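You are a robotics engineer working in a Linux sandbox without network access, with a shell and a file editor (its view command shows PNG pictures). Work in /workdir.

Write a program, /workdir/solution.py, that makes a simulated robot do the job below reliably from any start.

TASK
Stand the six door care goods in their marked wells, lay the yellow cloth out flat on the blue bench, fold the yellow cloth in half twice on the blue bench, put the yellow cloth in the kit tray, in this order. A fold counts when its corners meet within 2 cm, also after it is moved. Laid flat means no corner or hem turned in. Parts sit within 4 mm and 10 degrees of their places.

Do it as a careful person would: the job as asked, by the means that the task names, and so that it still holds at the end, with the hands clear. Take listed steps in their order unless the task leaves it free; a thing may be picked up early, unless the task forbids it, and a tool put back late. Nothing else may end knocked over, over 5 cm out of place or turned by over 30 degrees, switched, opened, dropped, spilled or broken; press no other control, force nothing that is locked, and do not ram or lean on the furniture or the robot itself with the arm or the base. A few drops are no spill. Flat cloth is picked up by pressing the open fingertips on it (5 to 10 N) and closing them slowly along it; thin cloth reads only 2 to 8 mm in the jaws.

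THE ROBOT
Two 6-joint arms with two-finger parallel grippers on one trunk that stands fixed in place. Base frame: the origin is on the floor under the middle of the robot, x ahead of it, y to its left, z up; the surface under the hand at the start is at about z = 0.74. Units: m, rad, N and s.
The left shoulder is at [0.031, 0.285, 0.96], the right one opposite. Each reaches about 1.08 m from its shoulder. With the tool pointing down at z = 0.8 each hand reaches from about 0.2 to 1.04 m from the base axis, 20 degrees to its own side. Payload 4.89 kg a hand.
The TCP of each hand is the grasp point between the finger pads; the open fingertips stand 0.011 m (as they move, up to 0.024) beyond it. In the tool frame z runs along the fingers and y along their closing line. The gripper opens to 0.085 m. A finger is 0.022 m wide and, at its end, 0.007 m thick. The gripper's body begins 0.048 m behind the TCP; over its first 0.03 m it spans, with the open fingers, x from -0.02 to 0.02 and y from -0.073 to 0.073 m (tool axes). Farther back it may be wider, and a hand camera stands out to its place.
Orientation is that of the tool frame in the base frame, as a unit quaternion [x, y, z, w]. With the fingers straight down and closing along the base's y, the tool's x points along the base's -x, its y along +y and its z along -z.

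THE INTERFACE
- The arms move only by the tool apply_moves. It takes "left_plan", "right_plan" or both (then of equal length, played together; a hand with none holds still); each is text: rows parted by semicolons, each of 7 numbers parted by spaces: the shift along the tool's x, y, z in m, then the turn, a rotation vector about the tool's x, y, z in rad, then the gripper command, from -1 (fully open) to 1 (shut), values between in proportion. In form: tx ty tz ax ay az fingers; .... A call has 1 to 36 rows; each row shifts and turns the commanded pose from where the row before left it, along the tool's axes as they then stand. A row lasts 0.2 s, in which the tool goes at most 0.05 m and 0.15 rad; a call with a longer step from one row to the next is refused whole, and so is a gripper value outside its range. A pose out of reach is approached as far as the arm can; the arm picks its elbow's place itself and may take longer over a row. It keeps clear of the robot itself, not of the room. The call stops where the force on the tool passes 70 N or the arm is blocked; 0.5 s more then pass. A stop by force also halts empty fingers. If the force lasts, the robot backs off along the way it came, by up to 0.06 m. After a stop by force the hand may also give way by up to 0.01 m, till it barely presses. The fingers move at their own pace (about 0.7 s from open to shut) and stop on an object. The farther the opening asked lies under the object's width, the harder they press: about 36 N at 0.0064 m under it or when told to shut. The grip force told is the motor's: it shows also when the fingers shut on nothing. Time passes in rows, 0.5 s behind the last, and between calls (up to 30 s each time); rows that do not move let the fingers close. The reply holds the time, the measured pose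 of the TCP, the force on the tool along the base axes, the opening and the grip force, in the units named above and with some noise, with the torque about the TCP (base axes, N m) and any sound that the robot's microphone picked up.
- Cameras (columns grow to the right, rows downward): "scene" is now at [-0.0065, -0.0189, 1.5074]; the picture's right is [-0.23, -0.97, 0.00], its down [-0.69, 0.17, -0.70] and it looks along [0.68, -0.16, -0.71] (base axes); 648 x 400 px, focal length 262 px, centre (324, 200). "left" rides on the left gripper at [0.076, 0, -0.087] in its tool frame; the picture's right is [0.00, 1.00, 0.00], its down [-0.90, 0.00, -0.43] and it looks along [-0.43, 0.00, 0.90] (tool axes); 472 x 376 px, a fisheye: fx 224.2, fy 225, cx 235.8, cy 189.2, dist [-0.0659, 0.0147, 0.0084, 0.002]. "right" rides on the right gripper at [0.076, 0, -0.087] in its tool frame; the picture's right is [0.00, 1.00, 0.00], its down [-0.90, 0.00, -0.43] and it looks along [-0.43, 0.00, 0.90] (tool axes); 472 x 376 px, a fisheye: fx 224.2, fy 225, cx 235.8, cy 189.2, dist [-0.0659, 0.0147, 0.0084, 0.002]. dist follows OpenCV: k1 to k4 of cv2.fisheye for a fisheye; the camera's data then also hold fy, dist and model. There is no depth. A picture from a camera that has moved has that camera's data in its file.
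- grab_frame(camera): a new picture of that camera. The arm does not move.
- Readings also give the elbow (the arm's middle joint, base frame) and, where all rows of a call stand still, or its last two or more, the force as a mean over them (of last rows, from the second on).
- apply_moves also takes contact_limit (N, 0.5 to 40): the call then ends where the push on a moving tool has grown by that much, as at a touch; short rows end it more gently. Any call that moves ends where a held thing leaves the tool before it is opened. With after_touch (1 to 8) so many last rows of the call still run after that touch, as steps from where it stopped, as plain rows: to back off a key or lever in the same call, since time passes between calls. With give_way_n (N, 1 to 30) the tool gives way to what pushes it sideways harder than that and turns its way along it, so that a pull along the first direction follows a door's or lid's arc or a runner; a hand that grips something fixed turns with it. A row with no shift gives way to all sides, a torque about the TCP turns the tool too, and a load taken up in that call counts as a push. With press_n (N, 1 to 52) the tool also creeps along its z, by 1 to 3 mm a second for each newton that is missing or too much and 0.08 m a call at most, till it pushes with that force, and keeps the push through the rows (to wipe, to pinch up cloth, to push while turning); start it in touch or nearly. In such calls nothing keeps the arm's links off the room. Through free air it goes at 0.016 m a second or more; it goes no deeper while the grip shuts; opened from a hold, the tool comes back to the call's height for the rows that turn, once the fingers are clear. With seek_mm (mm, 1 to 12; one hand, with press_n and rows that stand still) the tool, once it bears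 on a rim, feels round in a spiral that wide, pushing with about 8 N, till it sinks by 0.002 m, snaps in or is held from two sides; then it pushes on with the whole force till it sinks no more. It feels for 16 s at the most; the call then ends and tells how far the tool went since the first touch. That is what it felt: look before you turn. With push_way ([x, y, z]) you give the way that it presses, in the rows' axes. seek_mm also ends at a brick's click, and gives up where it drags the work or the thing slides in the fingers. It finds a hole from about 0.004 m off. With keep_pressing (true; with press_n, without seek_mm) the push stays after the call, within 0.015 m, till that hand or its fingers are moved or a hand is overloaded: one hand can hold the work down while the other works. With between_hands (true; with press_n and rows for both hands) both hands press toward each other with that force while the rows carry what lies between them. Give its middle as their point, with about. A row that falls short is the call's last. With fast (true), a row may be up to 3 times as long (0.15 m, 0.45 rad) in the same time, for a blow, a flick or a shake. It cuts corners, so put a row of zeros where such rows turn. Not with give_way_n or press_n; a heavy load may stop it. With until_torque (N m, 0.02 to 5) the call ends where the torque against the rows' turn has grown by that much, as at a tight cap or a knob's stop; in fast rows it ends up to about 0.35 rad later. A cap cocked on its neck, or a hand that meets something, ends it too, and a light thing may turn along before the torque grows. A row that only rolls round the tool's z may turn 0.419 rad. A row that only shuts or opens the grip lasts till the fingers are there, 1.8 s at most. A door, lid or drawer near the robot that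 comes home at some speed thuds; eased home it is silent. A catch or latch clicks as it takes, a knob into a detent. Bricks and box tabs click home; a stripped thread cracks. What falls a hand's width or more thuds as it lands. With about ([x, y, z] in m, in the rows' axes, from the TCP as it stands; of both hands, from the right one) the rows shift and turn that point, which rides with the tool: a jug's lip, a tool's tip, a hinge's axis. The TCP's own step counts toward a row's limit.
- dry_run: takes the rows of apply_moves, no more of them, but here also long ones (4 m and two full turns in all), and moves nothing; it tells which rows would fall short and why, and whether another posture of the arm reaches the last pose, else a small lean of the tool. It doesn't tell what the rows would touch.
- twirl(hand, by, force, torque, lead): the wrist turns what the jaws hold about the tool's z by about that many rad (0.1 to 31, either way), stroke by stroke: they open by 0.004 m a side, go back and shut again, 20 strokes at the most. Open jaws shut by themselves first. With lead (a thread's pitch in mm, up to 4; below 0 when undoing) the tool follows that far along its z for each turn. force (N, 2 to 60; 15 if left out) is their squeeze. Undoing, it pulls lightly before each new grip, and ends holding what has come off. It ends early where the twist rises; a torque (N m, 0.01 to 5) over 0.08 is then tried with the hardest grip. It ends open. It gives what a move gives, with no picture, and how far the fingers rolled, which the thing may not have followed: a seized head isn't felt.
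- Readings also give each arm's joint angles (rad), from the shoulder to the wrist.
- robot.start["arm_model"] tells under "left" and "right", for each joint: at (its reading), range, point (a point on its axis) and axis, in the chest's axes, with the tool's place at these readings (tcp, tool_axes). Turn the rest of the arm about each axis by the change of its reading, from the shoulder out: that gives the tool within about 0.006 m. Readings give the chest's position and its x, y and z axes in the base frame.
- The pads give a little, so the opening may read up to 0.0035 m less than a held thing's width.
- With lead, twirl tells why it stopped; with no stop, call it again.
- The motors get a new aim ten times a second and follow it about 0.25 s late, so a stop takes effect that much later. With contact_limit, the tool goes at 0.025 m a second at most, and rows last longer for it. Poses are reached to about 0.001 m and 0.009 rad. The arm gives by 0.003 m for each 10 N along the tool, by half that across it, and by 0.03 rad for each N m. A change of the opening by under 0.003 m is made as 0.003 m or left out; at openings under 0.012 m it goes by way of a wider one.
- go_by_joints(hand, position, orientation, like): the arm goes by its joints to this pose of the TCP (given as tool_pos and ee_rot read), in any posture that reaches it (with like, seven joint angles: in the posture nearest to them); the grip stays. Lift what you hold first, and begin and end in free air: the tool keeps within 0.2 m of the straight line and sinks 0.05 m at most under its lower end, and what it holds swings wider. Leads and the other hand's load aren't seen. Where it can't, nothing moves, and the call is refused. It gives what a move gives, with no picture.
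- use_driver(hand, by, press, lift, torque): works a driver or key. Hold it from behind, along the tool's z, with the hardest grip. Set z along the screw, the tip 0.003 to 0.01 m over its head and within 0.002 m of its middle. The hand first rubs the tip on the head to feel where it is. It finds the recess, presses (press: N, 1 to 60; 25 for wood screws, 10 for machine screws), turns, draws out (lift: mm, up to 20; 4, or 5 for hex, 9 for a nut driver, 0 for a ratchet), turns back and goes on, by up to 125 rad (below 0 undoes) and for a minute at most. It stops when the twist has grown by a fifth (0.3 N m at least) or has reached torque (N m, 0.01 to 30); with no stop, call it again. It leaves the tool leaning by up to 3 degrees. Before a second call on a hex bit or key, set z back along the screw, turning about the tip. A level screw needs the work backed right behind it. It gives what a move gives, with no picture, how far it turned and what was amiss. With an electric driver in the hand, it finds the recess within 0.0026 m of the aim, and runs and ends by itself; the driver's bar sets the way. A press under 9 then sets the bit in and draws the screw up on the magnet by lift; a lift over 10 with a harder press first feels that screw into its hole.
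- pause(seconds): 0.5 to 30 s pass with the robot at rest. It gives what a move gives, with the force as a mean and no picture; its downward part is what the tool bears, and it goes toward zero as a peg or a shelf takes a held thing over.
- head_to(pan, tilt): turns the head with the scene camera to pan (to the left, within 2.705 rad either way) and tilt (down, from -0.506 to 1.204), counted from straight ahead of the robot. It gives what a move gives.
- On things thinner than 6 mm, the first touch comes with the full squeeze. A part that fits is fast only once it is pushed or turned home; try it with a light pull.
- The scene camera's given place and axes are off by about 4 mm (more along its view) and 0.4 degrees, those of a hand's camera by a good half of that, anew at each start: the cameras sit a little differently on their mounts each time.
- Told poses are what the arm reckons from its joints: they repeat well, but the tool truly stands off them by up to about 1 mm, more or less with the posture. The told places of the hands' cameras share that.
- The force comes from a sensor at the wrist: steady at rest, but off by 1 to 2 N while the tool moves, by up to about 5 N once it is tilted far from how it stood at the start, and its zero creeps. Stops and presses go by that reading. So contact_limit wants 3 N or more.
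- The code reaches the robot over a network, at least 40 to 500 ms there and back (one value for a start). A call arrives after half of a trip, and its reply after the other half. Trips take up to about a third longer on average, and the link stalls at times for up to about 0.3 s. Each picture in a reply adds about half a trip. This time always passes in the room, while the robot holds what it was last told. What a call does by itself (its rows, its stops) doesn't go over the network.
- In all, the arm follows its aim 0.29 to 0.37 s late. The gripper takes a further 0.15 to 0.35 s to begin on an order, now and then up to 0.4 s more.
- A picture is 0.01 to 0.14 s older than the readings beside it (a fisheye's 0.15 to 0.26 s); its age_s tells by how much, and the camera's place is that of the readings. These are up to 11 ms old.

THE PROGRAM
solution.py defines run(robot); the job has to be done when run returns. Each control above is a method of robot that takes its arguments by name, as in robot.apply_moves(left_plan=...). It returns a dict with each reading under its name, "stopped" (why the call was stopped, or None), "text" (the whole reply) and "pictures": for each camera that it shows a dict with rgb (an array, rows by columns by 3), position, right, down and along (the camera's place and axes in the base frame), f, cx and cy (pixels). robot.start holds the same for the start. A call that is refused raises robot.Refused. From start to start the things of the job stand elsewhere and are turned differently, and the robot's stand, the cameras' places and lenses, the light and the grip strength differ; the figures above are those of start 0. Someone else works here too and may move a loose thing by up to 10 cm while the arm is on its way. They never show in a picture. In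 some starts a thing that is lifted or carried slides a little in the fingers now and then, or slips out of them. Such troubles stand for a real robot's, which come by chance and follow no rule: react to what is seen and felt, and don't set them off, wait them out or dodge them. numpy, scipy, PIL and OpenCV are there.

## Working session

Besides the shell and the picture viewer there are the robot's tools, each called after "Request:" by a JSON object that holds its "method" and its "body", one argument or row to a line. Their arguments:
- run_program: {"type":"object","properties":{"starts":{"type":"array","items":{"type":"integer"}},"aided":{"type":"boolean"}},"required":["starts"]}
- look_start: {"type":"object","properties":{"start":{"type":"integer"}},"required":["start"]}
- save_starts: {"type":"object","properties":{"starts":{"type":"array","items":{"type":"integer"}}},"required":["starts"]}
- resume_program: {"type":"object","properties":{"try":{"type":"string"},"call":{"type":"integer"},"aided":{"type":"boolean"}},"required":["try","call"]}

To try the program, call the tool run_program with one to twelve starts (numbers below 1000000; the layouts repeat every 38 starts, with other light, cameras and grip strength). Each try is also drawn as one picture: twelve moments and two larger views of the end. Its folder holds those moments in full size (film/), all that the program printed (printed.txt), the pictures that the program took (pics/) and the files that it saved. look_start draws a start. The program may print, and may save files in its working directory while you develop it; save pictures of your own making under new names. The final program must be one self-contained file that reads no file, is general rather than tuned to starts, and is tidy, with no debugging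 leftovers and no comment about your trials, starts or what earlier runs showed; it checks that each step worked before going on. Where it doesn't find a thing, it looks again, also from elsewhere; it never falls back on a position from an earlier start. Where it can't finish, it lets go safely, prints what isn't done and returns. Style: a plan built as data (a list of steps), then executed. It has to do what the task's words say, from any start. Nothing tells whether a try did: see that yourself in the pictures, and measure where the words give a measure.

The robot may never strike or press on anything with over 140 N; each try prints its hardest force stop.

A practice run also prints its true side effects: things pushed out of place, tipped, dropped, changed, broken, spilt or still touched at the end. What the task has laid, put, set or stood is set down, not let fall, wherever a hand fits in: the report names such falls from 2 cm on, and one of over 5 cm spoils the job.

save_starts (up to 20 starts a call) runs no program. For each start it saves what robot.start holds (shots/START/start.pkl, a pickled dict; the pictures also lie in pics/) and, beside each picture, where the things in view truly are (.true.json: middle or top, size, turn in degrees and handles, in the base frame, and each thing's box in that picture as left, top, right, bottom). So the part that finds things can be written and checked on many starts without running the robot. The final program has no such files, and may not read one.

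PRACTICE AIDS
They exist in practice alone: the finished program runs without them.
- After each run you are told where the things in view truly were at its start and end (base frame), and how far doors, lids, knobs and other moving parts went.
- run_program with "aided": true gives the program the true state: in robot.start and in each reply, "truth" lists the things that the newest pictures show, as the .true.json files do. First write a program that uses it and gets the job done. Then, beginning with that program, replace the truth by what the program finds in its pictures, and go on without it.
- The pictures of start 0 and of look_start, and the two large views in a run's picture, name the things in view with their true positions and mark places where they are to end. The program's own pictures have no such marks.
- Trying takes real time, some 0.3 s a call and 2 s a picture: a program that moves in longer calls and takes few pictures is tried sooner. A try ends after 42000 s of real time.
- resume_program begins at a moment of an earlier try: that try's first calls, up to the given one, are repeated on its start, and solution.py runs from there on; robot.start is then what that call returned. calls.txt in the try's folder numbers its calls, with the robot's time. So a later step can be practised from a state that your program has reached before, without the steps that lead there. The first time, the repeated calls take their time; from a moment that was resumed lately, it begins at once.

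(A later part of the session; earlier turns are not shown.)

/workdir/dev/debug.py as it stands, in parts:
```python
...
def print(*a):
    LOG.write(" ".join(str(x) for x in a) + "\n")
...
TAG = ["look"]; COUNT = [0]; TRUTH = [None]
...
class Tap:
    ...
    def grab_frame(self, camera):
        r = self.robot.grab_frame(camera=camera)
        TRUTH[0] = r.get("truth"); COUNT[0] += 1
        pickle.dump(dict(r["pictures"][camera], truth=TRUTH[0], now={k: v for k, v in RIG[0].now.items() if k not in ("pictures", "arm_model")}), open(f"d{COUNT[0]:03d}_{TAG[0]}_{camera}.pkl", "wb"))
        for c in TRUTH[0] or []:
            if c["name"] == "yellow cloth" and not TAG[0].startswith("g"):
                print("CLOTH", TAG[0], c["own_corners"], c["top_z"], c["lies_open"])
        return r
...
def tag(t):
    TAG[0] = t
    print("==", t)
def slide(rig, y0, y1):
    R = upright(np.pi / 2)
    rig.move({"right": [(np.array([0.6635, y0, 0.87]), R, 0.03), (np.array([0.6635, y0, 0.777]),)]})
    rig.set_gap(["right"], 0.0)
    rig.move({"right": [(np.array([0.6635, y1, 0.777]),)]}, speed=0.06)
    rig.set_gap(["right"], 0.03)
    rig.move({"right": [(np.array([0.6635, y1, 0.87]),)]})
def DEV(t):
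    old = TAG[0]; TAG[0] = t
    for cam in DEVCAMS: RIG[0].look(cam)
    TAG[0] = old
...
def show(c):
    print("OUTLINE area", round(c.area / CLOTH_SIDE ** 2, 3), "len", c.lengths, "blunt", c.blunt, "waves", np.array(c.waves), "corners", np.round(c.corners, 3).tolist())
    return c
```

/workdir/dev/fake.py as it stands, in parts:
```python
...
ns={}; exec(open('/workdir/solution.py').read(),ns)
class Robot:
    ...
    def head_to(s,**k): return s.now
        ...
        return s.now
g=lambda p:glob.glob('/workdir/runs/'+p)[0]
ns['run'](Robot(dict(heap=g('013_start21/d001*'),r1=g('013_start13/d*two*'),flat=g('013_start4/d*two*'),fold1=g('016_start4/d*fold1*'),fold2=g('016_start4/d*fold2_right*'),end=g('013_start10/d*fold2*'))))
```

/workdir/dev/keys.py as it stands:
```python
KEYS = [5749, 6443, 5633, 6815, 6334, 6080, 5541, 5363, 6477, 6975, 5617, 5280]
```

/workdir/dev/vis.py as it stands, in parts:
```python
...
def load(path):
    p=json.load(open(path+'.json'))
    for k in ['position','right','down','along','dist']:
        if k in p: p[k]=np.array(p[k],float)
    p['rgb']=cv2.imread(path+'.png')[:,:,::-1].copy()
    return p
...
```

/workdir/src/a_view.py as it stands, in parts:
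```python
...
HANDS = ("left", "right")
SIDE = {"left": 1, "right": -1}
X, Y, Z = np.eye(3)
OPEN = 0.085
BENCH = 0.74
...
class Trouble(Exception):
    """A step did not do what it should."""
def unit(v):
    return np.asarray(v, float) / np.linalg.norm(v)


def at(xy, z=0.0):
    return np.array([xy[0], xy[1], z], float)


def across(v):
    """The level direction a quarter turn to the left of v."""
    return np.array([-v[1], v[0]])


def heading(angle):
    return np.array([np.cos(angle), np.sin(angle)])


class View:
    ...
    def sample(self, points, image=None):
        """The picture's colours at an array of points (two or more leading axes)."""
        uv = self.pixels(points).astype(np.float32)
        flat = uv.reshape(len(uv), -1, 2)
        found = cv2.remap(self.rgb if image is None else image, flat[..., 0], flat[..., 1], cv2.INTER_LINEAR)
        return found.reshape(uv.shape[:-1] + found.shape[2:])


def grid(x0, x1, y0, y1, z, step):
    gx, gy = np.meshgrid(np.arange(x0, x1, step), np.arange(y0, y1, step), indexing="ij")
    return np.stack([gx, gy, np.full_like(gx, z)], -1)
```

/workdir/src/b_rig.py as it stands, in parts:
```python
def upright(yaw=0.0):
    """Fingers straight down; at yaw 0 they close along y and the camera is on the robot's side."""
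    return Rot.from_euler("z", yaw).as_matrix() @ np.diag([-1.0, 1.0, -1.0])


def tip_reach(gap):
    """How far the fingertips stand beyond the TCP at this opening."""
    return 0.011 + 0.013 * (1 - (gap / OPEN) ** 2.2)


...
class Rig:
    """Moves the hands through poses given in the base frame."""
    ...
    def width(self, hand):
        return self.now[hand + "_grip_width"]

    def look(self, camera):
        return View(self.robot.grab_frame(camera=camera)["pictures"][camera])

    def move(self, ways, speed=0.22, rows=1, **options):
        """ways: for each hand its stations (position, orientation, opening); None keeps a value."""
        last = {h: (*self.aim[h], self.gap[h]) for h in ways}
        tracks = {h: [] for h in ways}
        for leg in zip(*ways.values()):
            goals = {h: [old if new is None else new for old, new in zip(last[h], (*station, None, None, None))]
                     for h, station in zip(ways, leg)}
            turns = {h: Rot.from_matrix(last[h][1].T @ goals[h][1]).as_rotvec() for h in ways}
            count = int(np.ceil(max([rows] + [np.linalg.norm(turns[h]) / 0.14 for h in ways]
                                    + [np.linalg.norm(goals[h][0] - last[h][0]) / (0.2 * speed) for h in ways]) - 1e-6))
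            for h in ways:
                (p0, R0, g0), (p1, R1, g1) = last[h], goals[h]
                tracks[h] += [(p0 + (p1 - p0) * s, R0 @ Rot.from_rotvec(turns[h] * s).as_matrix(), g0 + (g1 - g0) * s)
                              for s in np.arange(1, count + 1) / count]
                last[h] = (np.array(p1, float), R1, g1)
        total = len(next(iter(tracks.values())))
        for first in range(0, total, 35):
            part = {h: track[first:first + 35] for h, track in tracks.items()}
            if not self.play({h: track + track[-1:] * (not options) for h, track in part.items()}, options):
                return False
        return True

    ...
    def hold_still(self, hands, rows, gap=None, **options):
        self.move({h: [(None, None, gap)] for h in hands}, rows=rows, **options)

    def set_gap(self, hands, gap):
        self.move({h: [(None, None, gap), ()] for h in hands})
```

View /workdir/pics/m.png

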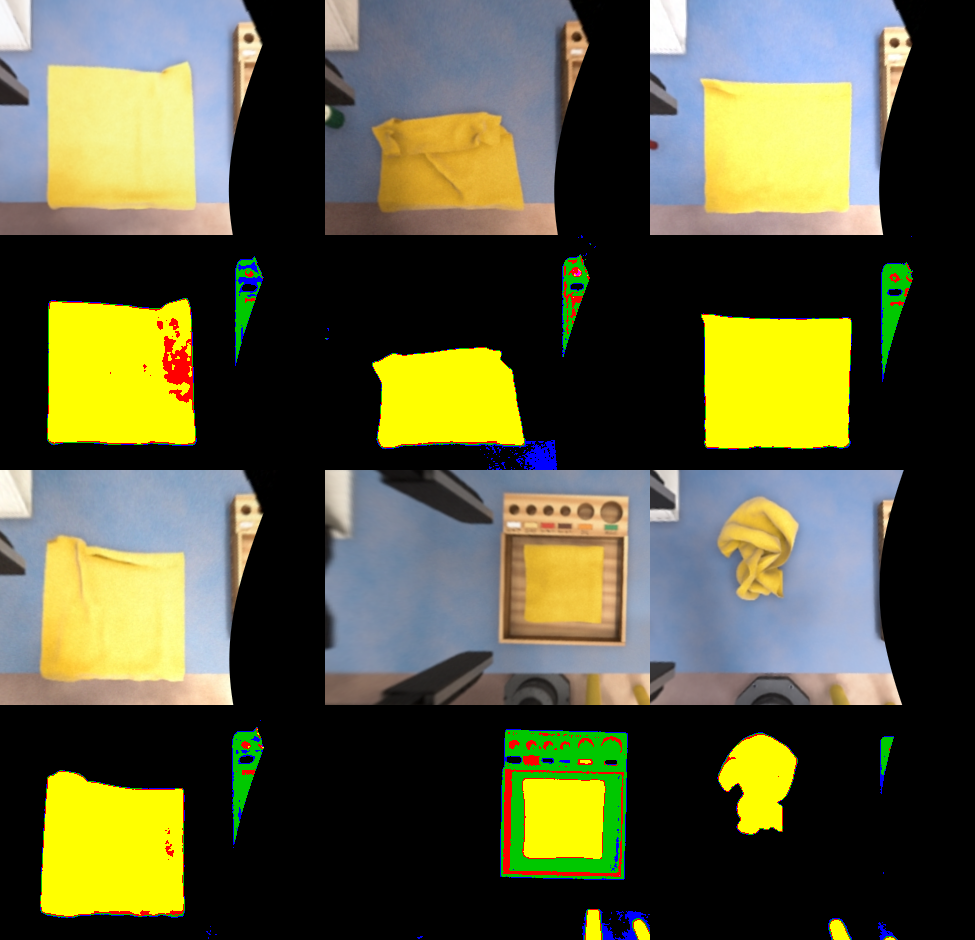

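```bash
cd /workdir; cp src/d_cloth.py dev/d_cloth_017.py; cat > src/d_cloth.py <<'E'


CLOTH_SIDE = 0.292
LANE = -0.09
FRONT = 0.59
OVERHANG = 0.016
BITE = 0.011
SIDEWAYS = 1.15


class Outline:
    """The cloth's silhouette on a level plane."""
    STEP = 0.001

    def __init__(self, view, z, window=(0.53, 1.09, -0.66, 0.40)):
        points = grid(*window, z, self.STEP)
        r, g, b = np.moveaxis(cv2.GaussianBlur(view.sample(points), (0, 0), 1.0), -1, 0)
        core = ndimage.binary_opening((2 * g - r - b > 0.17 * g + 4) & (r > 1.25 * b), iterations=2)
        labels, count = ndimage.label(ndimage.binary_closing(core, iterations=4))
        if not count:
            raise Trouble("the cloth is not in view")
        core = labels == 1 + np.argmax(np.bincount(labels.ravel())[1:])
        inner, outer = ndimage.binary_erosion(core, iterations=3), ~ndimage.binary_dilation(core, iterations=8)
        tint = (r + g) / 2 - b
        halfway = sum(tint[tuple(ndimage.distance_transform_edt(~zone, return_distances=False, return_indices=True))]
                      for zone in (inner, outer)) / 2
        mask = ndimage.binary_fill_holes(ndimage.binary_dilation(inner, iterations=8, mask=tint > halfway))
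        self.inside = points[mask][:, :2]
        if len(self.inside) < 300:
            raise Trouble("the cloth is not in view")
        self.area = len(self.inside) * self.STEP ** 2 / CLOTH_SIDE ** 2
        self.middle = self.inside.mean(0)
        rim = max(cv2.findContours(mask.astype(np.uint8), cv2.RETR_EXTERNAL, cv2.CHAIN_APPROX_NONE)[0], key=len)[:, 0]
        self.rim = points[rim[:, 1], rim[:, 0], :2]
        self.fit_sides()

    def fit_sides(self):
        """Corners run near left, far left, far right, near right; side k goes from corner k to the next."""
        self.tips = np.array([self.rim[np.argmax(self.rim @ way)] for way in ((-1, 1), (1, 1), (1, -1), (-1, -1))])
        lines, self.waves = [], []
        for k in range(4):
            a, b = self.tips[k], self.tips[(k + 1) % 4]
            along = (self.rim - a) @ (b - a) / max((b - a) @ (b - a), 1e-9)
            out = across(unit(b - a + 1e-9))
            edge = self.rim[(abs(along - 0.5) < 0.42) & ((self.rim - self.middle) @ out > 0)]
            edge = edge if len(edge) > 5 else np.array([a, b])
            line = cv2.fitLine(np.float32(edge * 1000), cv2.DIST_HUBER, 2, 0.01, 0.01).ravel().astype(float)
            normal = across(line[:2])
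            lines.append((normal, normal @ line[2:] / 1000))
            self.waves.append(np.abs(edge @ normal - lines[-1][1]).max())
        self.corners = np.array([np.linalg.lstsq([lines[k - 1][0], lines[k][0]], [lines[k - 1][1], lines[k][1]], rcond=None)[0]
                                 for k in range(4)])
        self.lengths = np.linalg.norm(np.roll(self.corners, -1, 0) - self.corners, axis=1)
        self.blunt = np.array([np.linalg.norm(self.rim - c, axis=1).min() for c in self.corners])

    def lies_flat(self):
        return self.area > 0.985 and self.lengths.min() > CLOTH_SIDE - 0.008 and self.blunt.max() < 0.011

    def near_corners(self):
        """Left and right; a sharp corner is placed by its sides, a ragged one by its tip."""
        return [self.corners[k] if np.linalg.norm(self.corners[k] - self.tips[k]) < 0.006 else self.tips[k] for k in (0, 3)]

    def near_lobes(self):
        """The two tips of a heap's end that faces the robot, the left one first."""
        end = self.inside[self.inside[:, 0] < self.inside[:, 0].min() + 0.06].mean(0)
        way = unit(end - self.middle - 0.01 * X[:2])
        rim = self.rim[self.rim @ way > (self.rim @ way).max() - 0.05]
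        return [rim[np.argmax(rim @ (way - s * across(way)))] for s in (1, -1)], way


def check_grip(rig):
    if min(rig.width(h) for h in HANDS) < 0.0006:
        raise Trouble("a hand has no cloth")


class Pair:
    """Both hands side by side. xy is the middle between the fingertips, span runs from there to the left ones.

    height counts from the bench, lean points the fingers ahead, splay leans each wrist away from the other,
    and turn swings the whole pair to the left.
    """

    def __init__(self, rig, left, right, **state):
        self.rig = rig
        span = (np.asarray(left) - right) / 2
        self.state = dict(xy=np.asarray(left) - span, span=span, height=0.13, lean=0.0, splay=(0.0, 0.0), turn=0.0, gap=0.0) | state

    @staticmethod
    def pose(hand, xy, span, height, lean, splay, turn, gap):
        line = at(heading(np.clip(np.arctan2(span[1], span[0]), 1.15, np.pi - 1.15) + turn))
        out = SIDE[hand] * line
        tilt = Rot.from_rotvec(-lean * line) * Rot.from_rotvec(np.cross(Z, out) * splay[hand == "right"])
        R = tilt.as_matrix() @ np.column_stack([out, np.cross(out, Z), -Z])
        tips = at(xy, BENCH + height) + SIDE[hand] * Rot.from_euler("z", turn).apply(at(span))
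        return tips - R[:, 2] * tip_reach(gap), R, gap

    def go(self, *stations, **options):
        ways = {h: [] for h in HANDS}
        for station in stations:
            self.state.update(station)
            for h in HANDS:
                ways[h].append(self.pose(h, **self.state))
        return self.rig.move(ways, **options)

    def follow(self, y, *stations, **options):
        """Stations given as (x, height, lean)."""
        self.go(*[dict(xy=(x, y), height=height, lean=lean) for x, height, lean in stations], **options)

    def set_gap(self, gap):
        self.rig.set_gap(HANDS, gap)
        self.state["gap"] = gap

    def squared(self, slack=0.001):
        """The span that the hands have now, turned along y."""
        left, right = (p + R[:, 2] * tip_reach(0) for p, R in (self.rig.pose(h) for h in HANDS))
        return Y[:2] * (np.linalg.norm((left - right)[:2]) / 2 - slack)

    def pinch(self):
        """Presses the open fingertips on the cloth and closes them slowly."""
        self.go(dict(height=0.05), dict(height=0.01))
        self.rig.hold_still(HANDS, 4, press_n=7)
        self.rig.hold_still(HANDS, 4, gap=0.0, press_n=7)
        self.state["gap"] = 0.0
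        for hand in HANDS:
            if self.rig.now[hand + "_grasp_force"] < 12:
                self.rig.set_gap([hand], self.rig.width(hand) + 0.004)
                self.rig.set_gap([hand], 0.0)
        check_grip(self.rig)

    def drag(self, left, right):
        """Presses the shut fingertips on the cloth and slides them to these places."""
        self.go(dict(gap=0.0), dict(height=0.03))
        self.go(dict(height=0.002), speed=0.1)
        self.rig.hold_still(HANDS, 3, press_n=4)
        self.rig.move({h: [(self.rig.aim[h][0] + at(goal - self.state["xy"] - SIDE[h] * self.state["span"]),)]
                       for h, goal in zip(HANDS, (left, right))}, speed=0.06, press_n=4)
        self.go(dict(xy=(left + right) / 2, span=(left - right) / 2, height=0.05))

    def scoop(self):
        """Lifts the hem that overhangs the bench with the lower fingers and shuts the jaws on it."""
        y, face = self.state["xy"][1], FRONT - 0.0025 - 0.011 * np.sin(max(self.state["splay"]))

        def lower_tip(back, height, gap=0.048):
            return dict(xy=(face - back + gap / 2 * np.cos(SIDEWAYS), y), height=height + gap / 2 * np.sin(SIDEWAYS),
                        gap=gap, lean=SIDEWAYS)

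        self.go(dict(xy=(FRONT - 0.03, y), height=0.13, lean=0.5, gap=0.048), lower_tip(0.04, 0.05), lower_tip(0.04, -0.021))
        for sweep in (0.0035, 0.007, 0.009):
            self.go(lower_tip(0.02, -0.021), lower_tip(0, -0.021), speed=0.1)
            self.go(lower_tip(0, -0.012), lower_tip(sweep, 0.004), speed=0.05)
            self.go(lower_tip(sweep, 0.004, 0.014), rows=6)
            self.set_gap(0.0)
            if max(self.rig.width(h) for h in HANDS) < 0.0065 or sweep > 0.008:
                break
            self.set_gap(0.048)
        check_grip(self.rig)

    def stretch(self):
        """Pulls the held edge taut."""
        self.go(dict(span=(CLOTH_SIDE / 2 + 0.04) * Y[:2]), contact_limit=3)
        check_grip(self.rig)
        span = self.squared(0.003)
        self.state.update(span=span, splay=(0, 0) if span[1] > 0.1 else (0.25, 0.25))

    def let_go(self, gap=0.012, distance=0.05):
        """Opens a little and draws the fingers off the cloth."""
        self.set_gap(max(gap, *(self.rig.width(h) + 0.008 for h in HANDS)))
        self.rig.move({h: [(self.rig.aim[h][0] - distance * self.rig.aim[h][1][:, 2],)] for h in HANDS}, speed=0.12)
        self.set_gap(0.04)
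        self.rig.move({h: [(self.rig.aim[h][0] + 0.05 * Z,)] for h in HANDS})

    def part(self, xy):
        self.go(dict(xy=xy, height=0.18, span=0.14 * Y[:2], lean=0.0, splay=(0, 0), turn=0.0))


def survey(rig, z=BENCH + 0.001, xy=(0.76, LANE), height=0.29):
    rig.move({"left": [(np.array([0.60, 0.18, 0.96]), upright(-np.pi / 2), 0.05)],
              "right": [(at(xy, BENCH + height), upright(np.pi / 2), OPEN)]})
    cloth = Outline(rig.look("right"), z)
    if DEV: show(cloth)
    return cloth


OVER_THE_EDGE = (0.565, 0.33, 0), (0.565, 0.20, 0), (0.70, 0.08, 0)


def open_heap(rig, cloth):
    """Pinches the heap's two nearest tips, pulls them apart and draws the cloth over the bench's front edge."""
    tips, way = cloth.near_lobes()
    spots = [tip - 0.02 * unit(way - 0.5 * s * across(way)) for tip, s in zip(tips, (1, -1))]
    pair = Pair(rig, *spots, splay=(0.35, 0.35), gap=0.045)
    span = pair.state["span"]
    pair.go(dict(span=span + 0.07 * Y[:2]), dict(span=span))
    pair.pinch()
    pair.go(dict(height=0.08), dict(xy=(0.72, LANE), height=0.33, span=pair.squared()))
    pair.stretch()
    pair.follow(LANE, *OVER_THE_EDGE, (0.87, 0.04, 0.15), (0.87, 0.02, 0.15), speed=0.2)
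    pair.let_go(0.03)


def take_near_edge(rig, left, right, inset=0.015):
    """Takes the edge that overhangs the bench by its ends, given by their y."""
    splay = 0.2 if left - right - 2 * inset < 0.17 else 0.0
    pair = Pair(rig, (FRONT, left - inset), (FRONT, right + inset), splay=(splay, splay))
    pair.scoop()
    return pair


def fetch_near_edge(rig, cloth):
    """Drags a single layer's near edge out over the bench's front edge and takes it there."""
    left, right = cloth.near_corners()
    length, line = np.linalg.norm(left - right), unit(left - right)
    spare = np.clip(CLOTH_SIDE - 0.01 - length, 0, 0.03) * (length > 0.2)
    inward = -across(line) * (OVERHANG + 0.014)
    splay = 0.25 * (length < 0.21)
    pair = Pair(rig, left + inward - (0.018 + spare) * line, right + inward + (0.018 + spare) * line, splay=(splay, splay))
    middle = np.array([FRONT + 0.016, np.clip(pair.state["xy"][1], LANE - 0.015, LANE + 0.015)])
    span = np.linalg.norm(pair.state["span"]) * Y[:2]
    pair.drag(middle + span, middle - span)
    if DEV: DEV("gdrag")
    return take_near_edge(rig, middle[1] + length / 2, middle[1] - length / 2, 0.015 + spare)


def hang(pair, y):
    pair.follow(y, (0.60, 0.09, 0.9), (0.70, 0.33, 0.0))
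    check_grip(pair.rig)


def draw_out(rig, cloth):
    """Hangs the cloth by its near corners and draws it back on to the bench over the front edge."""
    pair = fetch_near_edge(rig, cloth)
    hang(pair, LANE)
    if pair.state["span"][1] < CLOTH_SIDE / 2 - 0.018:
        pair.stretch()
    pair.follow(LANE, *OVER_THE_EDGE, (0.855, 0.07, 0.0), (0.875, 0.03, 0.05), speed=0.18)
    check_grip(rig)
    pair.set_gap(max(0.016, *(rig.width(h) + 0.008 for h in HANDS)))
    pair.follow(LANE, (0.908, 0.018, 0.25), speed=0.08)
    pair.go(dict(gap=0.04, height=0.04), dict(xy=(0.86, LANE), height=0.12))


def fold_over(pair, y, hem):
    """Draws the hanging cloth on to the bench till its lower hem is at x = hem, then lays the held hem back on that one."""
    rig, half = pair.rig, pair.state["span"][1] + 0.015
    hang(pair, y)
    pair.follow(y, *OVER_THE_EDGE, (hem + 0.2, 0.055, 0), speed=0.18)
    pair.follow(y, (hem + CLOTH_SIDE - BITE - 0.013, 0.05, 0), speed=0.1)
    pair.follow(y, (hem + 0.216, 0.10, 0.2), (hem + 0.146, 0.12, 0.45), (hem + 0.05, 0.06, 1.05), speed=0.12)
    check_grip(rig)
    left, right = (Outline(rig.look(h), BENCH, (hem - 0.03, hem + 0.08, y + s * half - 0.05, y + s * half + 0.05)).corners[k]
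                   for h, s, k in zip(HANDS, (1, -1), (0, 3)))
    if DEV: print("BELOW", left, right)
    line = unit(left - right)
    goal = (left + right) / 2 - BITE * across(line)
    pair.go(dict(xy=goal + [0.015, 0], height=0.03, lean=1.1, span=line * pair.state["span"][1]), dict(xy=goal, height=0.016), speed=0.08)
    pair.let_go()
    pair.part((0.6, y))


def first_fold(rig, cloth):
    fold_over(fetch_near_edge(rig, cloth), LANE, FRONT - OVERHANG)


def turn_lengthwise(rig, cloth):
    """Lifts the once folded cloth by its paired corners and lays it down with a short side over the front edge."""
    left, right = cloth.corners[[0, 3], 1]
    pair = take_near_edge(rig, left, right, 0.018)
    x, y = FRONT - OVERHANG + (left - right) / 2, LANE - CLOTH_SIDE / 4 + 0.02
    pair.follow(pair.state["xy"][1], (0.60, 0.07, 0.9), (0.68, 0.19, 0.3), speed=0.18)
    pair.go(*[dict(xy=(x, y + 0.05 * k), turn=k * np.pi / 6) for k in (1, 2, 3)])
    check_grip(rig)
    pair.go(*[dict(xy=(x, y + back), height=height, lean=lean)
              for back, height, lean in ((0.15, 0.14, 0.3), (0.11, 0.115, 0.4), (0.05, 0.065, 0.6), (0, 0.018, 0.8))], speed=0.12)
    check_grip(rig)
    pair.let_go(0.014)
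    pair.go(dict(height=0.18, lean=0.3), dict(turn=np.pi / 4, lean=0.0))


def second_fold(rig, cloth, hem):
    pair = take_near_edge(rig, *cloth.corners[[0, 3], 1])
    fold_over(pair, LANE, hem)


def push_to_front(rig, cloth):
    """Pushes the folded cloth by its far edge until the near edge stands out over the bench's front edge."""
    far = cloth.corners[1:3]
    spot, yaw = far.mean(0) + 0.011 * X[:2], np.arctan2(*(far[1] - far[0]) * [1, -1])
    start, low = spot + 0.018 * X[:2], BENCH + tip_reach(OPEN) + 0.001
    for _ in range(4):
        left, right = cloth.corners[[0, 3]]
        short = (left[0] + right[0]) / 2 - (FRONT - OVERHANG)
        if short < 0.004:
            break
        rig.move({"right": [(at(start, low + 0.06), upright(yaw), OPEN)]})
        rig.move({"right": [(at(start, low),)]}, speed=0.1)
        spot, yaw = spot - short * X[:2], yaw + np.arctan2(*(left - right))
        rig.move({"right": [(at(spot, low), upright(yaw))]}, speed=0.04)
        rig.move({"right": [(at(spot + 0.02 * X[:2], low + 0.004),), (at(spot + 0.02 * X[:2], low + 0.07),)]})
        cloth = survey(rig, BENCH + 0.002, (0.53, cloth.middle[1]), 0.2)
    return cloth


def stow(rig, cloth, bay):
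    pair = take_near_edge(rig, *cloth.corners[[0, 3], 1], 0.018)
    y = pair.state["xy"][1]
    pair.go(dict(xy=(0.60, y), height=0.07, lean=0.9), dict(xy=(0.68, y), height=0.2, lean=0.6, splay=(0.38, 0.02)), speed=0.15)
    x, y = bay
    pair.follow(y, (x + 0.02, 0.2, 0.6), (x + 0.08, 0.18, 0.6), speed=0.15)
    pair.follow(y, (x + 0.08, 0.155, 0.6), (x + 0.04, 0.115, 0.6), (x - 0.028, 0.05, 0.6), (x - 0.06, 0.022, 0.6), speed=0.13)
    check_grip(rig)
    pair.let_go(0.018, 0.06)
    pair.go(dict(xy=(0.66, -0.2), height=0.18, span=0.12 * Y[:2], lean=0.3, splay=(0.1, 0)))


def put_cloth_down(rig):
    """After a mishap: a cloth that hangs is drawn out on to the bench, one that lies is let go."""
    tips = [p + R[:, 2] * tip_reach(rig.gap[h]) for h in HANDS for p, R in [rig.pose(h)]]
    pair = Pair(rig, tips[0][:2], tips[1][:2], splay=(0.3, 0.3))
    if any(rig.gap[h] == 0 and rig.width(h) > 0.0006 and tip[2] > BENCH + 0.08 for h, tip in zip(HANDS, tips)):
        pair.go(dict(xy=(0.70, LANE), height=0.33, span=np.clip(pair.squared(), 0, 0.14)))
        pair.follow(LANE, *OVER_THE_EDGE, (0.87, 0.02, 0.15))
    pair.let_go(0.03)
E
python3 - <<'E'
import re
s=open('/workdir/src/b_rig.py').read()
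s=s.replace('''    def set_gap(self, hands, gap):
        self.move({h: [(None, None, gap), ()] for h in hands})''','''    def set_gap(self, hands, gap):
        try:
            self.move({h: [(None, None, gap), ()] for h in hands})
        except Trouble:
            self.move({h: [(None, None, gap), ()] for h in hands})''')
open('/workdir/src/b_rig.py','w').write(s)
s=open('/workdir/dev/debug.py').read()
s=s.replace('round(c.area / CLOTH_SIDE ** 2, 3)','round(c.area, 3)')
s=s.replace('if c["name"] == "yellow cloth" and not TAG[0].startswith("g"):','if c["name"] == "yellow cloth":')
open('/workdir/dev/debug.py','w').write(s)
E
cat > dev/exp14.py <<'E'
DEVCAMS = ["scene"]
def run(robot):
    rig = Rig(robot)
    key = round(robot.start["left_tool_pos"][0] * 1e4)
    k = KEYS.index(key) if key in KEYS else 0
    hem = [FRONT - OVERHANG, FRONT + 0.012][k % 2]
    print("VARIANT", k, round(hem, 3))
    robot.head_to(pan=-0.1, tilt=0.65)
    try:
        slide(rig, -0.33, -0.43)
        for n in range(6):
            tag(f"r{n}" if n else "heap"); c = survey(rig, 0.741 if n else 0.75)
            if c.lies_flat() or n == 5 or n == 4 and c.area > 0.95: break
            try:
                tag(f"g{n}")
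                if np.linalg.norm(c.tips[0] - c.tips[3]) < 0.15 or c.area < 0.38 or n == 0:
                    open_heap(rig, c)
                else:
                    draw_out(rig, c)
            except Trouble as e:
                print("TROUBLE", e); put_cloth_down(rig)
        if c.area < 0.9: raise Trouble("not flat")
        tag("gf1"); first_fold(rig, c)
        tag("fold1"); c = survey(rig, 0.742, (0.55, LANE))
        tag("gturn"); turn_lengthwise(rig, c)
        tag("fold1t"); c = survey(rig, 0.742, (0.62, LANE))
        tag("gf2"); second_fold(rig, c, hem)
        tag("fold2"); c = survey(rig, 0.742, (0.55, LANE), 0.2)
        tag("fold2p"); c = push_to_front(rig, c)
        slide(rig, -0.427, -0.327)
        tag("gstow"); stow(rig, c, (0.762, -0.33))
        tag("end"); survey(rig, 0.756, (0.76, -0.33), 0.2)
    except Trouble as e:
        print("FAILED", e); tag("gfail"); rig.look("scene")
    except Exception:
        print(traceback.format_exc())
E
cat src/a_view.py src/b_rig.py src/d_cloth.py dev/debug.py dev/keys.py dev/exp14.py > solution.py
cat dev/t_out.py
```

```text
import sys,glob,pickle,numpy as np
np.set_printoptions(precision=1,suppress=True,linewidth=200)
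ns={}; exec(''.join(open('/workdir/src/'+f).read() for f in ('a_view.py','b_rig.py','d_cloth.py')),ns)
for pat in sys.argv[1:]:
  for f in sorted(glob.glob('/workdir/runs/'+pat)):
    p=pickle.load(open(f,'rb')); t=[c for c in p['truth'] or [] if c['name']=='yellow cloth']
    if not t or t[0]['lies_open']<0.9: continue
    o=ns['Outline'](ns['View'](p),0.741); c=np.array(t[0]['own_corners'])
    k=[np.argmin(np.linalg.norm(c[:,:2]-q,axis=1)) for q in o.corners]
    print(f[14:],t[0]['lies_open'],'area',round(o.area/.292**2,3),'len',o.lengths*1000,'blunt',o.blunt*1000,'err',((o.corners-c[k,:2])*1000).round().astype(int).tolist(),'z',(c[k,2]-.741)*1000)
```

```bash
cd /workdir; sed -i 's#round(o.area/.292\*\*2,3)#round(o.area,3)#' dev/t_out.py; python3 dev/t_out.py '017_start*/d*_r[2-4]_*' '017_start*/d*_g[3f]*right*' 2>&1 | cut -c1-190
python3 - <<'E'
s=open('/workdir/dev/fake.py').read()
i=s.index("g=lambda p")
s=s[:i]+'''
class Sq:
    def __init__(s,x0,x1,y0,y1,area=1):
        s.corners=s.tips=np.array([[x0,y1],[x1,y1],[x1,y0],[x0,y0]]); s.middle=s.corners.mean(0); s.area=area; s.lengths=s.blunt=s.waves=np.zeros(4)
    def lies_flat(s): return s.area==1
    def near_corners(s): return list(s.corners[[0,3]])
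Real=ns['Outline']; cnt=[0]
def Out(view,z,window=None):
    t=ns['TAG'][0]
    if window is not None and t in('gf1','gf2'):
        x,y=window[0]+0.03,(window[2]+window[3])/2; return Sq(x,x+.1,y,y)
    if t=='r2': return Sq(.605,.897,-.236,.056)
    if t=='fold1': return Sq(.574,.72,-.236,.056)
    if t=='fold1t': return Sq(.574,.866,-.155,-.005)
    if t=='fold2': return Sq(.602,.75,-.163,-.017)
    if t=='fold2p':
        cnt[0]+=1; d=[0,.014,.028][min(cnt[0],2)]; return Sq(.602-d,.75-d,-.163,-.017)
    return Real(view,z)
ns['Outline']=Out
g=lambda p:glob.glob('/workdir/runs/'+p)[0]
ns['run'](Robot(dict(heap=g('013_start21/d001*'),r1=g('017_start12/d*_r1_*'),flat=g('013_start4/d*two*'))))
'''
open('/workdir/dev/fake.py','w').write(s)
E
python3 dev/fake.py; grep -vE "^  t=|CLOTH|OUTLINE" /tmp/fk/log.txt; tail -3 /tmp/fk/log.txt | cut -c1-150
```

```text
017_start10/d006_r3_right.pkl 0.9 area 0.929 len [292.8 266.7 297.8 265.7] blunt [3.5 3.  0.  1.7] err [[3, 0], [0, 3], [3, -27], [1, -31]] z [0. 1. 5. 1.]
017_start10/d008_r4_right.pkl 0.9 area 0.931 len [292.9 268.  299.8 263. ] blunt [5.3 2.5 0.3 1. ] err [[0, 0], [-2, 2], [2, -31], [-1, -28]] z [0. 1. 0. 0.]
017_start12/d006_r3_right.pkl 0.96 area 1.0 len [300.2 291.3 273.4 296.1] blunt [3.5 5.2 1.8 2.6] err [[3, -3], [7, 1], [-16, -18], [3, -3]] z [ 0.  1. 18.  0.]
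017_start13/d006_r3_right.pkl 0.99 area 1.004 len [295.2 284.8 291.5 295. ] blunt [5.  3.3 1.1 4.2] err [[-1, 1], [3, -1], [-2, 2], [-2, 3]] z [0. 0. 7. 0.]
017_start2/d005_r3_right.pkl 1.0 area 1.041 len [299.1 296.8 294.9 297.5] blunt [6.7 2.7 1.6 6.4] err [[-2, 5], [5, 1], [1, -5], [-2, -4]] z [0. 2. 5. 0.]
017_start21/d005_r3_right.pkl 1.0 area 1.018 len [295.1 290.5 293.8 296.5] blunt [4.5 1.8 0.3 6.7] err [[-2, 2], [-2, -3], [-3, 1], [-3, -4]] z [0. 0. 4. 0.]
017_start27/d004_r2_right.pkl 0.97 area 1.009 len [295.4 293.8 294.  287.6] blunt [7.6 3.1 3.2 5.4] err [[-3, 3], [-1, 3], [1, -4], [-4, -3]] z [0. 1. 0. 5.]
017_start34/d006_r3_right.pkl 0.98 area 1.034 len [298.4 297.  293.3 294.7] blunt [4.1 2.  2.  1. ] err [[-2, 3], [3, 2], [-1, -4], [2, 1]] z [0. 8. 5. 0.]
017_start36/d004_r2_right.pkl 0.91 area 0.94 len [294.4 249.2 298.4 292.3] blunt [6.7 3.5 3.6 2.5] err [[5, 6], [4, 4], [24, -40], [2, -2]] z [0. 0. 0. 0.]
017_start36/d006_r3_right.pkl 0.99 area 1.027 len [296.3 290.1 293.5 297.2] blunt [5.9 0.4 4.4 3.3] err [[2, 5], [3, 2], [-1, 3], [0, 1]] z [0. 4. 1. 0.]
017_start4/d005_r3_right.pkl 0.98 area 1.023 len [295.  291.5 296.3 295.9] blunt [2.9 4.6 0.4 7. ] err [[2, 0], [12, 1], [0, -4], [-2, -2]] z [ 0. 15.  3.  0.]
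017_start5/d006_r3_right.pkl 0.96 area 0.968 len [294.3 289.5 270.9 291.8] blunt [3.7 0.4 5.2 2.4] err [[2, 2], [3, 0], [20, -17], [2, 3]] z [ 0.  9. 17.  0.]
017_start5/d008_r4_right.pkl 0.96 area 0.97 len [298.4 291.3 273.9 282.3] blunt [8.7 2.4 2.1 2.8] err [[-5, -3], [-2, 1], [-4, 1], [15, -6]] z [0. 0. 0. 0.]
017_start10/d007_g3_right.pkl 0.9 area 0.913 len [287.5 266.  290.6 267. ] blunt [5.9 4.3 0.4 1.5] err [[7, 2], [2, 3], [5, -26], [8, -32]] z [-11.   1.   5.  -7.]
017_start12/d007_g3_right.pkl 0.94 area 0.963 len [282.7 287.5 273.  296.1] blunt [3.  4.3 1.2 5.3] err [[12, -2], [7, 0], [-8, -16], [4, -3]] z [-17.   1.  17. -16.]
017_start13/d007_gf1_right.pkl 0.96 area 0.967 len [288.6 287.7 274.  294.4] blunt [6.7 4.6 0.9 2. ] err [[2, 0], [2, -1], [-1, 1], [5, 2]] z [-10.   0.   8. -16.]
017_start2/d006_gf1_right.pkl 0.95 area 0.986 len [287.  295.3 274.9 296.9] blunt [8.5 1.9 1.2 2.3] err [[-5, 8], [7, 0], [1, -4], [12, -4]] z [-18.   3.   6. -17.]
017_start21/d006_gf1_right.pkl 0.97 area 0.978 len [280.6 292.5 282.5 295.3] blunt [1.1 2.2 0.7 6.1] err [[-1, 3], [-1, -2], [-4, -1], [1, -4]] z [-17.   0.   4. -16.]
017_start27/d005_gf1_right.pkl 0.96 area 0.984 len [284.9 293.8 291.  287.5] blunt [7.3 4.  3.5 4.3] err [[-2, 2], [0, 3], [2, -4], [2, -4]] z [-15.   1.   0.  -7.]
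017_start34/d007_gf1_right.pkl 0.98 area 1.013 len [292.7 294.8 285.7 296.1] blunt [6.9 3.6 1.4 2.2] err [[0, 4], [4, 1], [1, -3], [7, 0]] z [-13.   8.   5. -12.]
017_start36/d007_gf1_right.pkl 0.96 area 0.996 len [287.4 291.7 282.6 296.9] blunt [10.   0.7  2.2  0.5] err [[6, 4], [4, 3], [-1, 1], [9, 0]] z [-16.   4.   1. -12.]
017_start4/d006_gf1_right.pkl 0.95 area 1.004 len [291.9 295.1 284.7 293.6] blunt [5.  2.4 1.  4.9] err [[6, -1], [15, 2], [3, -5], [6, -2]] z [-13.  16.   3. -15.]
017_start5/d007_g3_right.pkl 0.92 area 0.933 len [282.4 287.1 261.7 293.9] blunt [5.5 1.4 7.5 1. ] err [[9, 3], [4, 0], [25, -17], [9, 3]] z [-15.   9.  15. -15.]
017_start5/d009_gf1_right.pkl 0.94 area 0.938 len [285.7 292.  270.7 282. ] blunt [10.2  3.   2.4  8. ] err [[-8, -1], [-1, 2], [-3, 3], [-11, -6]] z [-19.   0.   0. -28.]
gturn JOINTright -0.175 6 [0.848, -0.16, 0.775]
gturn REACHleft -0.017 [0.592, -0.16, 0.775]
gturn REACHleft -0.017 [0.592, -0.16, 0.775]
gturn JOINTright -0.175 6 [0.848, -0.16, 0.775]
gturn REACHleft -0.05 [0.592, -0.196, 0.81]
gturn JOINTright -0.24 6 [0.848, -0.196, 0.81]
gturn REACHleft -0.05 [0.592, -0.196, 0.81]
gturn JOINTright -0.24 6 [0.848, -0.196, 0.81]
gturn REACHleft -0.056 [0.592, -0.196, 0.86]
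gturn JOINTright -0.24 6 [0.848, -0.196, 0.835]
gturn REACHleft -0.027 [0.592, -0.184, 0.88]
gturn JOINTright -0.168 6 [0.848, -0.184, 0.88]
VARIANT 2 0.574
== heap
== g0
== r1
== g1
== r2
== gf1
BELOW [0.574 0.056] [ 0.574 -0.236]
== fold1
== gturn
== fold1t
== gf2
BELOW [ 0.574 -0.015] [ 0.574 -0.165]
== fold2
== fold2p
== gstow
== end
  t=238.0 l [0.6  0.18 0.96] e0.0 w=0.0500 g=20 F=[0.0, 0.0, 0.0] r [ 0.76 -0.33  0.94] e0.0 w=0.0850 g=20 F=[0.0, 0.0, 0.0]   (0s)
CLOTH end [[0.6, 0.058, 0.741], [0.604, -0.228, 0.758], [0.892, -0.23, 0.742], [0.892, 0.058, 0.741]] 0.758 0.97
OUTLINE area 0.927 len [0.2812 0.2846 0.2769 0.2771] blunt [0.0061 0.005  0.0014 0.0004] waves [0.001  0.0028 0.0013 0.0025] corners [[0.607, 0.053], 
```

```bash
cd /workdir; python3 - <<'E'
import sys,pickle,numpy as np
from scipy.spatial.transform import Rotation as Rot
sys.path.insert(0,'/workdir/dev'); import kin
ns={}; exec(open('/workdir/src/a_view.py').read()+open('/workdir/src/b_rig.py').read()+open('/workdir/src/d_cloth.py').read(),ns)
st=pickle.load(open('/workdir/shots/5/start.pkl','rb'))
P=ns['Pair'].pose
def test(y0,lean,sg):
    arms={h:kin.Arm(st,h) for h in ('left','right')}
    for a in arms.values(): a.ik(a.tcp,a.R0)
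    way=[((0.68,-.09),.19,0.3*sg,0)]+[((0.72,-.09+(y0+sg*.15+.09)*k/3),.19,0.3*sg,k*np.pi/6) for k in (1,2,3)]+[((0.72,y0+sg*b),h,sg*l,np.pi/2) for b,h,l in ((0.15,.14,.3),(.11,.115,.4),(.05,.065,.75*lean),(0,.018,lean),(-.04*np.sin(lean),.018+.04*np.cos(lean),lean))]
    res=dict(gap=9,rl=9,rr=9,jl=9,jr=9)
    for xy,h,l,t in way:
        for hand,a in arms.items():
            p,R,_=P(hand,np.array(xy),np.array([0,.128]),h,l,(0,0),t,0.)
            for _ in range(4): e,room,j=a.ik(p,R)
            res['r'+hand[0]]=min(res['r'+hand[0]],ns['spare_reach'](hand,p,R)); res['j'+hand[0]]=min(res['j'+hand[0]],room)
        res['gap']=min(res['gap'],kin.gap(*arms.values()))
    print(sg,y0,lean,{k:round(float(v),3) for k,v in res.items()})
for y0 in (-0.12,-0.10,-0.08):
    for lean in (0.5,0.65,0.8): test(y0,lean,1)
for y0 in (-0.10,-0.13,-0.16):
    for lean in (0.5,0.65,0.8): test(y0,lean,-1)
E
```

```text
1 -0.12 0.5 {'gap': 0.095, 'rl': 0.045, 'rr': 0.025, 'jl': 0.637, 'jr': -0.06}
1 -0.12 0.65 {'gap': 0.095, 'rl': 0.01, 'rr': 0.025, 'jl': 0.29, 'jr': -0.118}
1 -0.12 0.8 {'gap': 0.095, 'rl': -0.024, 'rr': 0.025, 'jl': 0.124, 'jr': -0.185}
1 -0.1 0.5 {'gap': 0.095, 'rl': 0.061, 'rr': 0.017, 'jl': 0.748, 'jr': -0.031}
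1 -0.1 0.65 {'gap': 0.095, 'rl': 0.027, 'rr': 0.017, 'jl': 0.484, 'jr': -0.086}
1 -0.1 0.8 {'gap': 0.095, 'rl': -0.007, 'rr': 0.017, 'jl': -0.081, 'jr': -0.149}
1 -0.08 0.5 {'gap': 0.096, 'rl': 0.077, 'rr': 0.008, 'jl': 0.844, 'jr': -0.002}
1 -0.08 0.65 {'gap': 0.095, 'rl': 0.043, 'rr': 0.008, 'jl': 0.622, 'jr': -0.054}
1 -0.08 0.8 {'gap': 0.095, 'rl': 0.01, 'rr': 0.008, 'jl': 0.28, 'jr': -0.112}
-1 -0.1 0.5 {'gap': 0.088, 'rl': 0.083, 'rr': 0.004, 'jl': 0.878, 'jr': 0.062}
-1 -0.1 0.65 {'gap': 0.076, 'rl': 0.083, 'rr': -0.018, 'jl': 0.878, 'jr': -0.158}
-1 -0.1 0.8 {'gap': 0.083, 'rl': 0.083, 'rr': -0.04, 'jl': 0.878, 'jr': -0.12}
-1 -0.13 0.5 {'gap': 0.083, 'rl': 0.079, 'rr': 0.019, 'jl': 0.854, 'jr': 0.024}
-1 -0.13 0.65 {'gap': 0.083, 'rl': 0.079, 'rr': -0.001, 'jl': 0.854, 'jr': -0.06}
-1 -0.13 0.8 {'gap': 0.083, 'rl': 0.079, 'rr': -0.022, 'jl': 0.854, 'jr': -0.075}
-1 -0.16 0.5 {'gap': 0.077, 'rl': 0.056, 'rr': 0.034, 'jl': 0.716, 'jr': -0.015}
-1 -0.16 0.65 {'gap': 0.077, 'rl': 0.056, 'rr': 0.015, 'jl': 0.716, 'jr': -0.015}
-1 -0.16 0.8 {'gap': 0.077, 'rl': 0.056, 'rr': -0.005, 'jl': 0.716, 'jr': -0.186}
```

```bash
cd /workdir; python3 - <<'E'
s=open('/workdir/src/b_rig.py').read()
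s=s.replace('''def tip_reach(gap):''','''def attitude(R):
    """An orientation as tilt about x and y and yaw; between two of these the wrist never passes its stop."""
    tilt = Rot.align_vectors([R[:, 2]], [-Z])[0]
    camera = tilt.inv().apply(R[:, 0])
    return np.array([*tilt.as_rotvec()[:2], np.arctan2(-camera[1], -camera[0])])


def orientation(tilt_x, tilt_y, yaw):
    return Rot.from_rotvec([tilt_x, tilt_y, 0]).as_matrix() @ upright(yaw)


def tip_reach(gap):''')
s=s.replace('''            turns = {h: Rot.from_matrix(last[h][1].T @ goals[h][1]).as_rotvec() for h in ways}
            count = int(np.ceil(max([rows] + [np.linalg.norm(turns[h]) / 0.14 for h in ways]''','''            turns = {h: attitude(goals[h][1]) - attitude(last[h][1]) for h in ways}
            count = int(np.ceil(max([rows] + [(np.hypot(*turn[:2]) + abs(turn[2])) / 0.145 for turn in turns.values()]''')
s=s.replace('''R0 @ Rot.from_rotvec(turns[h] * s).as_matrix(), g0''','''orientation(*attitude(R0) + turns[h] * s), g0''')
open('/workdir/src/b_rig.py','w').write(s)
s=open('/workdir/src/d_cloth.py').read()
s=s.replace('''    and turn swings the whole pair to the left.
''','''    turn swings the whole pair to the left, and alike puts both cameras on the left instead of outside.
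''')
s=s.replace('''        self.state = dict(xy=np.asarray(left) - span, span=span, height=0.13, lean=0.0, splay=(0.0, 0.0), turn=0.0, gap=0.0) | state''','''        self.state = dict(xy=np.asarray(left) - span, span=span, height=0.13, lean=0.0, splay=(0.0, 0.0),
                          turn=0.0, alike=False, gap=0.0) | state''')
s=s.replace("splay, turn, gap):","splay, turn, alike, gap):")
s=s.replace('''        R = tilt.as_matrix() @ np.column_stack([out, np.cross(out, Z), -Z])''','''        camera = line if alike else out
        R = tilt.as_matrix() @ np.column_stack([camera, np.cross(camera, Z), -Z])''')
s=s.replace('''def take_near_edge(rig, left, right, inset=0.015):''','''def take_near_edge(rig, left, right, inset=0.015, alike=False):''')
s=s.replace('''(FRONT, right + inset), splay=(splay, splay))''','''(FRONT, right + inset), splay=(splay, splay), alike=alike)''')
s=s.replace('''take_near_edge(rig, left, right, 0.018)
    x, y = FRONT - OVERHANG + (left - right) / 2, LANE - CLOTH_SIDE / 4 + 0.02''','''take_near_edge(rig, left, right, 0.018, alike=True)
    x, y = FRONT - OVERHANG + (left - right) / 2, LANE - 0.015''')
s=s.replace("(0.05, 0.065, 0.6), (0, 0.018, 0.8))","(0.05, 0.065, 0.5), (0, 0.018, 0.65))")
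s=s.replace('''    pair.go(dict(height=0.18, lean=0.3), dict(turn=np.pi / 4, lean=0.0))''','''    pair.go(dict(height=0.18, lean=0.3), dict(xy=(0.68, LANE), turn=0.0, lean=0.0))''')
open('/workdir/src/d_cloth.py','w').write(s)
E
cat src/a_view.py src/b_rig.py src/d_cloth.py dev/debug.py dev/keys.py dev/exp14.py > solution.py
sed -i "s/Sq(.574,.866,-.155,-.005)/Sq(.574,.866,-.11,.04)/" dev/fake.py
python3 dev/fake.py; grep -vE "^  t=|CLOTH|OUTLINE" /tmp/fk/log.txt | tr '\n' ' '; python3 -c "
import scipy; print(scipy.__version__)"; sed -n 18,62p src/b_rig.py
```

```text
VARIANT 2 0.574 == heap == g0 == r1 == g1 == r2 == gf1 BELOW [0.574 0.056] [ 0.574 -0.236] == fold1 == gturn == fold1t == gf2 BELOW [ 0.574 -0.015] [ 0.574 -0.165] == fold2 == fold2p == gstow == end 1.16.1

def tip_reach(gap):
    """How far the fingertips stand beyond the TCP at this opening."""
    return 0.011 + 0.013 * (1 - (gap / OPEN) ** 2.2)


def spare_reach(hand, p, R):
    """How much farther the arm could stretch in this pose."""
    wrist = np.asarray(p, float) - 0.242 * R[:, 2] - [0.06, 0.42 * SIDE[hand], 0.96]
    pan = np.arctan2(wrist[1], wrist[0]) + SIDE[hand] * np.arcsin(min(1.0, 0.134 / np.hypot(*wrist[:2])))
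    normal = at(across(heading(pan)))
    wrist = wrist - 0.1 * unit(np.cross(R[:, 2], normal))
    return 0.8165 - np.linalg.norm(wrist - normal * (wrist @ normal))


class Rig:
    """Moves the hands through poses given in the base frame."""

    def __init__(self, robot):
        self.robot = robot
        self.now = robot.start
        self.aim = {h: self.pose(h) for h in HANDS}
        self.gap = {h: OPEN for h in HANDS}

    def pose(self, hand):
        return np.array(self.now[hand + "_tool_pos"], float), Rot.from_quat(self.now[hand + "_ee_rot"]).as_matrix()

    def width(self, hand):
        return self.now[hand + "_grip_width"]

    def look(self, camera):
        return View(self.robot.grab_frame(camera=camera)["pictures"][camera])

    def move(self, ways, speed=0.22, rows=1, **options):
        """ways: for each hand its stations (position, orientation, opening); None keeps a value."""
        last = {h: (*self.aim[h], self.gap[h]) for h in ways}
        tracks = {h: [] for h in ways}
        for leg in zip(*ways.values()):
            goals = {h: [old if new is None else new for old, new in zip(last[h], (*station, None, None, None))]
                     for h, station in zip(ways, leg)}
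            turns = {h: attitude(goals[h][1]) - attitude(last[h][1]) for h in ways}
            count = int(np.ceil(max([rows] + [(np.hypot(*turn[:2]) + abs(turn[2])) / 0.145 for turn in turns.values()]
                                    + [np.linalg.norm(goals[h][0] - last[h][0]) / (0.2 * speed) for h in ways]) - 1e-6))
            for h in ways:
                (p0, R0, g0), (p1, R1, g1) = last[h], goals[h]
```

```bash
cd /workdir; python3 - <<'E'
s=open('/workdir/src/b_rig.py').read()
s=s.replace('''    tilt = Rot.align_vectors([R[:, 2]], [-Z])[0]
    camera = tilt.inv().apply(R[:, 0])
    return np.array([*tilt.as_rotvec()[:2], np.arctan2(-camera[1], -camera[0])])''','''    axis = np.cross(-Z, R[:, 2])
    tilt = axis / np.sinc(np.arctan2(np.linalg.norm(axis), -R[2, 2]) / np.pi)
    camera = Rot.from_rotvec(-tilt).apply(R[:, 0])
    return np.array([*tilt[:2], np.arctan2(-camera[1], -camera[0])])''')
open('/workdir/src/b_rig.py','w').write(s)
s=open('/workdir/src/d_cloth.py').read()
s=s.replace('''    pair.scoop()
    return pair''','''    pair.scoop()
    if DEV: DEV("gbit")
    return pair''')
open('/workdir/src/d_cloth.py','w').write(s)
E
cat src/a_view.py src/b_rig.py src/d_cloth.py dev/debug.py dev/keys.py dev/exp14.py > solution.py
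python3 dev/fake.py; grep -vE "^  t=|CLOTH|OUTLINE" /tmp/fk/log.txt | tr '\n' ' '; awk '/== gturn/,/== fold1t/' /tmp/fk/log.txt | cut -c1-150
```

```text
VARIANT 2 0.574 == heap == g0 == r1 == g1 == r2 == gf1 BELOW [0.574 0.056] [ 0.574 -0.236] == fold1 == gturn == fold1t == gf2 BELOW [ 0.574 -0.015] [ 0.574 -0.165] == fold2 == fold2p == gstow == end == gturn
  t=119.6 l [0.5388 0.038  0.7492] e0.0 w=0.0480 g=20 F=[0.0, 0.0, 0.0] r [ 0.5388 -0.218   0.7492] e0.0 w=0.0480 g=20 F=[0.0, 0.0, 0.0]   (0s)
  t=121.1 l [0.5788 0.038  0.7492] e0.0 w=0.0480 g=20 F=[0.0, 0.0, 0.0] r [ 0.5788 -0.218   0.7492] e0.0 w=0.0480 g=20 F=[0.0, 0.0, 0.0]   (0s)
  t=122.6 l [0.5753 0.038  0.7742] e0.0 w=0.0480 g=20 F=[0.0, 0.0, 0.0] r [ 0.5753 -0.218   0.7742] e0.0 w=0.0480 g=20 F=[0.0, 0.0, 0.0]   (0s)
  t=124.7 l [0.5652 0.038  0.7601] e0.0 w=0.0140 g=20 F=[0.0, 0.0, 0.0] r [ 0.5652 -0.218   0.7601] e0.0 w=0.0140 g=20 F=[0.0, 0.0, 0.0]   (0s)
  t=126.0 l [0.5652 0.038  0.7601] e0.0 w=0.0020 g=20 F=[0.0, 0.0, 0.0] r [ 0.5652 -0.218   0.7601] e0.0 w=0.0020 g=20 F=[0.0, 0.0, 0.0]   (0s)
CLOTH gbit [[0.6, 0.058, 0.741], [0.604, -0.228, 0.758], [0.892, -0.23, 0.742], [0.892, 0.058, 0.741]] 0.758 0.97
  t=128.3 l [0.6729 0.038  0.9529] e0.0 w=0.0020 g=20 F=[0.0, 0.0, 0.0] r [ 0.6729 -0.218   0.9529] e0.0 w=0.0020 g=20 F=[0.0, 0.0, 0.0]   (0s)
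  t=132.2 l [0.592  0.0379 0.9529] e0.0 w=0.0020 g=20 F=[0.0, 0.0, 0.0] r [0.848  0.0379 0.9529] e0.0 w=0.0020 g=20 F=[0.0, 0.0, 0.0]   (0s)
  t=135.9 l [ 0.592  -0.1195  0.7771] e0.0 w=0.0020 g=20 F=[0.0, 0.0, 0.0] r [ 0.848  -0.1195  0.7771] e0.0 w=0.0020 g=20 F=[0.0, 0.0, 0.0]   (0s)
  t=137.2 l [ 0.592  -0.1195  0.7771] e0.0 w=0.0140 g=20 F=[0.0, 0.0, 0.0] r [ 0.848  -0.1195  0.7771] e0.0 w=0.0140 g=20 F=[0.0, 0.0, 0.0]   (0s)
  t=138.7 l [ 0.592  -0.1498  0.8169] e0.0 w=0.0140 g=20 F=[0.0, 0.0, 0.0] r [ 0.848  -0.1498  0.8169] e0.0 w=0.0140 g=20 F=[0.0, 0.0, 0.0]   (0s)
  t=140.0 l [ 0.592  -0.1498  0.8169] e0.0 w=0.0400 g=20 F=[0.0, 0.0, 0.0] r [ 0.848  -0.1498  0.8169] e0.0 w=0.0400 g=20 F=[0.0, 0.0, 0.0]   (0s)
  t=141.3 l [ 0.592  -0.1498  0.8669] e0.0 w=0.0400 g=20 F=[0.0, 0.0, 0.0] r [ 0.848  -0.1498  0.8669] e0.0 w=0.0400 g=20 F=[0.0, 0.0, 0.0]   (0s)
  t=145.4 l [0.68   0.038  0.9415] e0.0 w=0.0400 g=20 F=[0.0, 0.0, 0.0] r [ 0.68   -0.218   0.9415] e0.0 w=0.0400 g=20 F=[0.0, 0.0, 0.0]   (0s)
== fold1t
```

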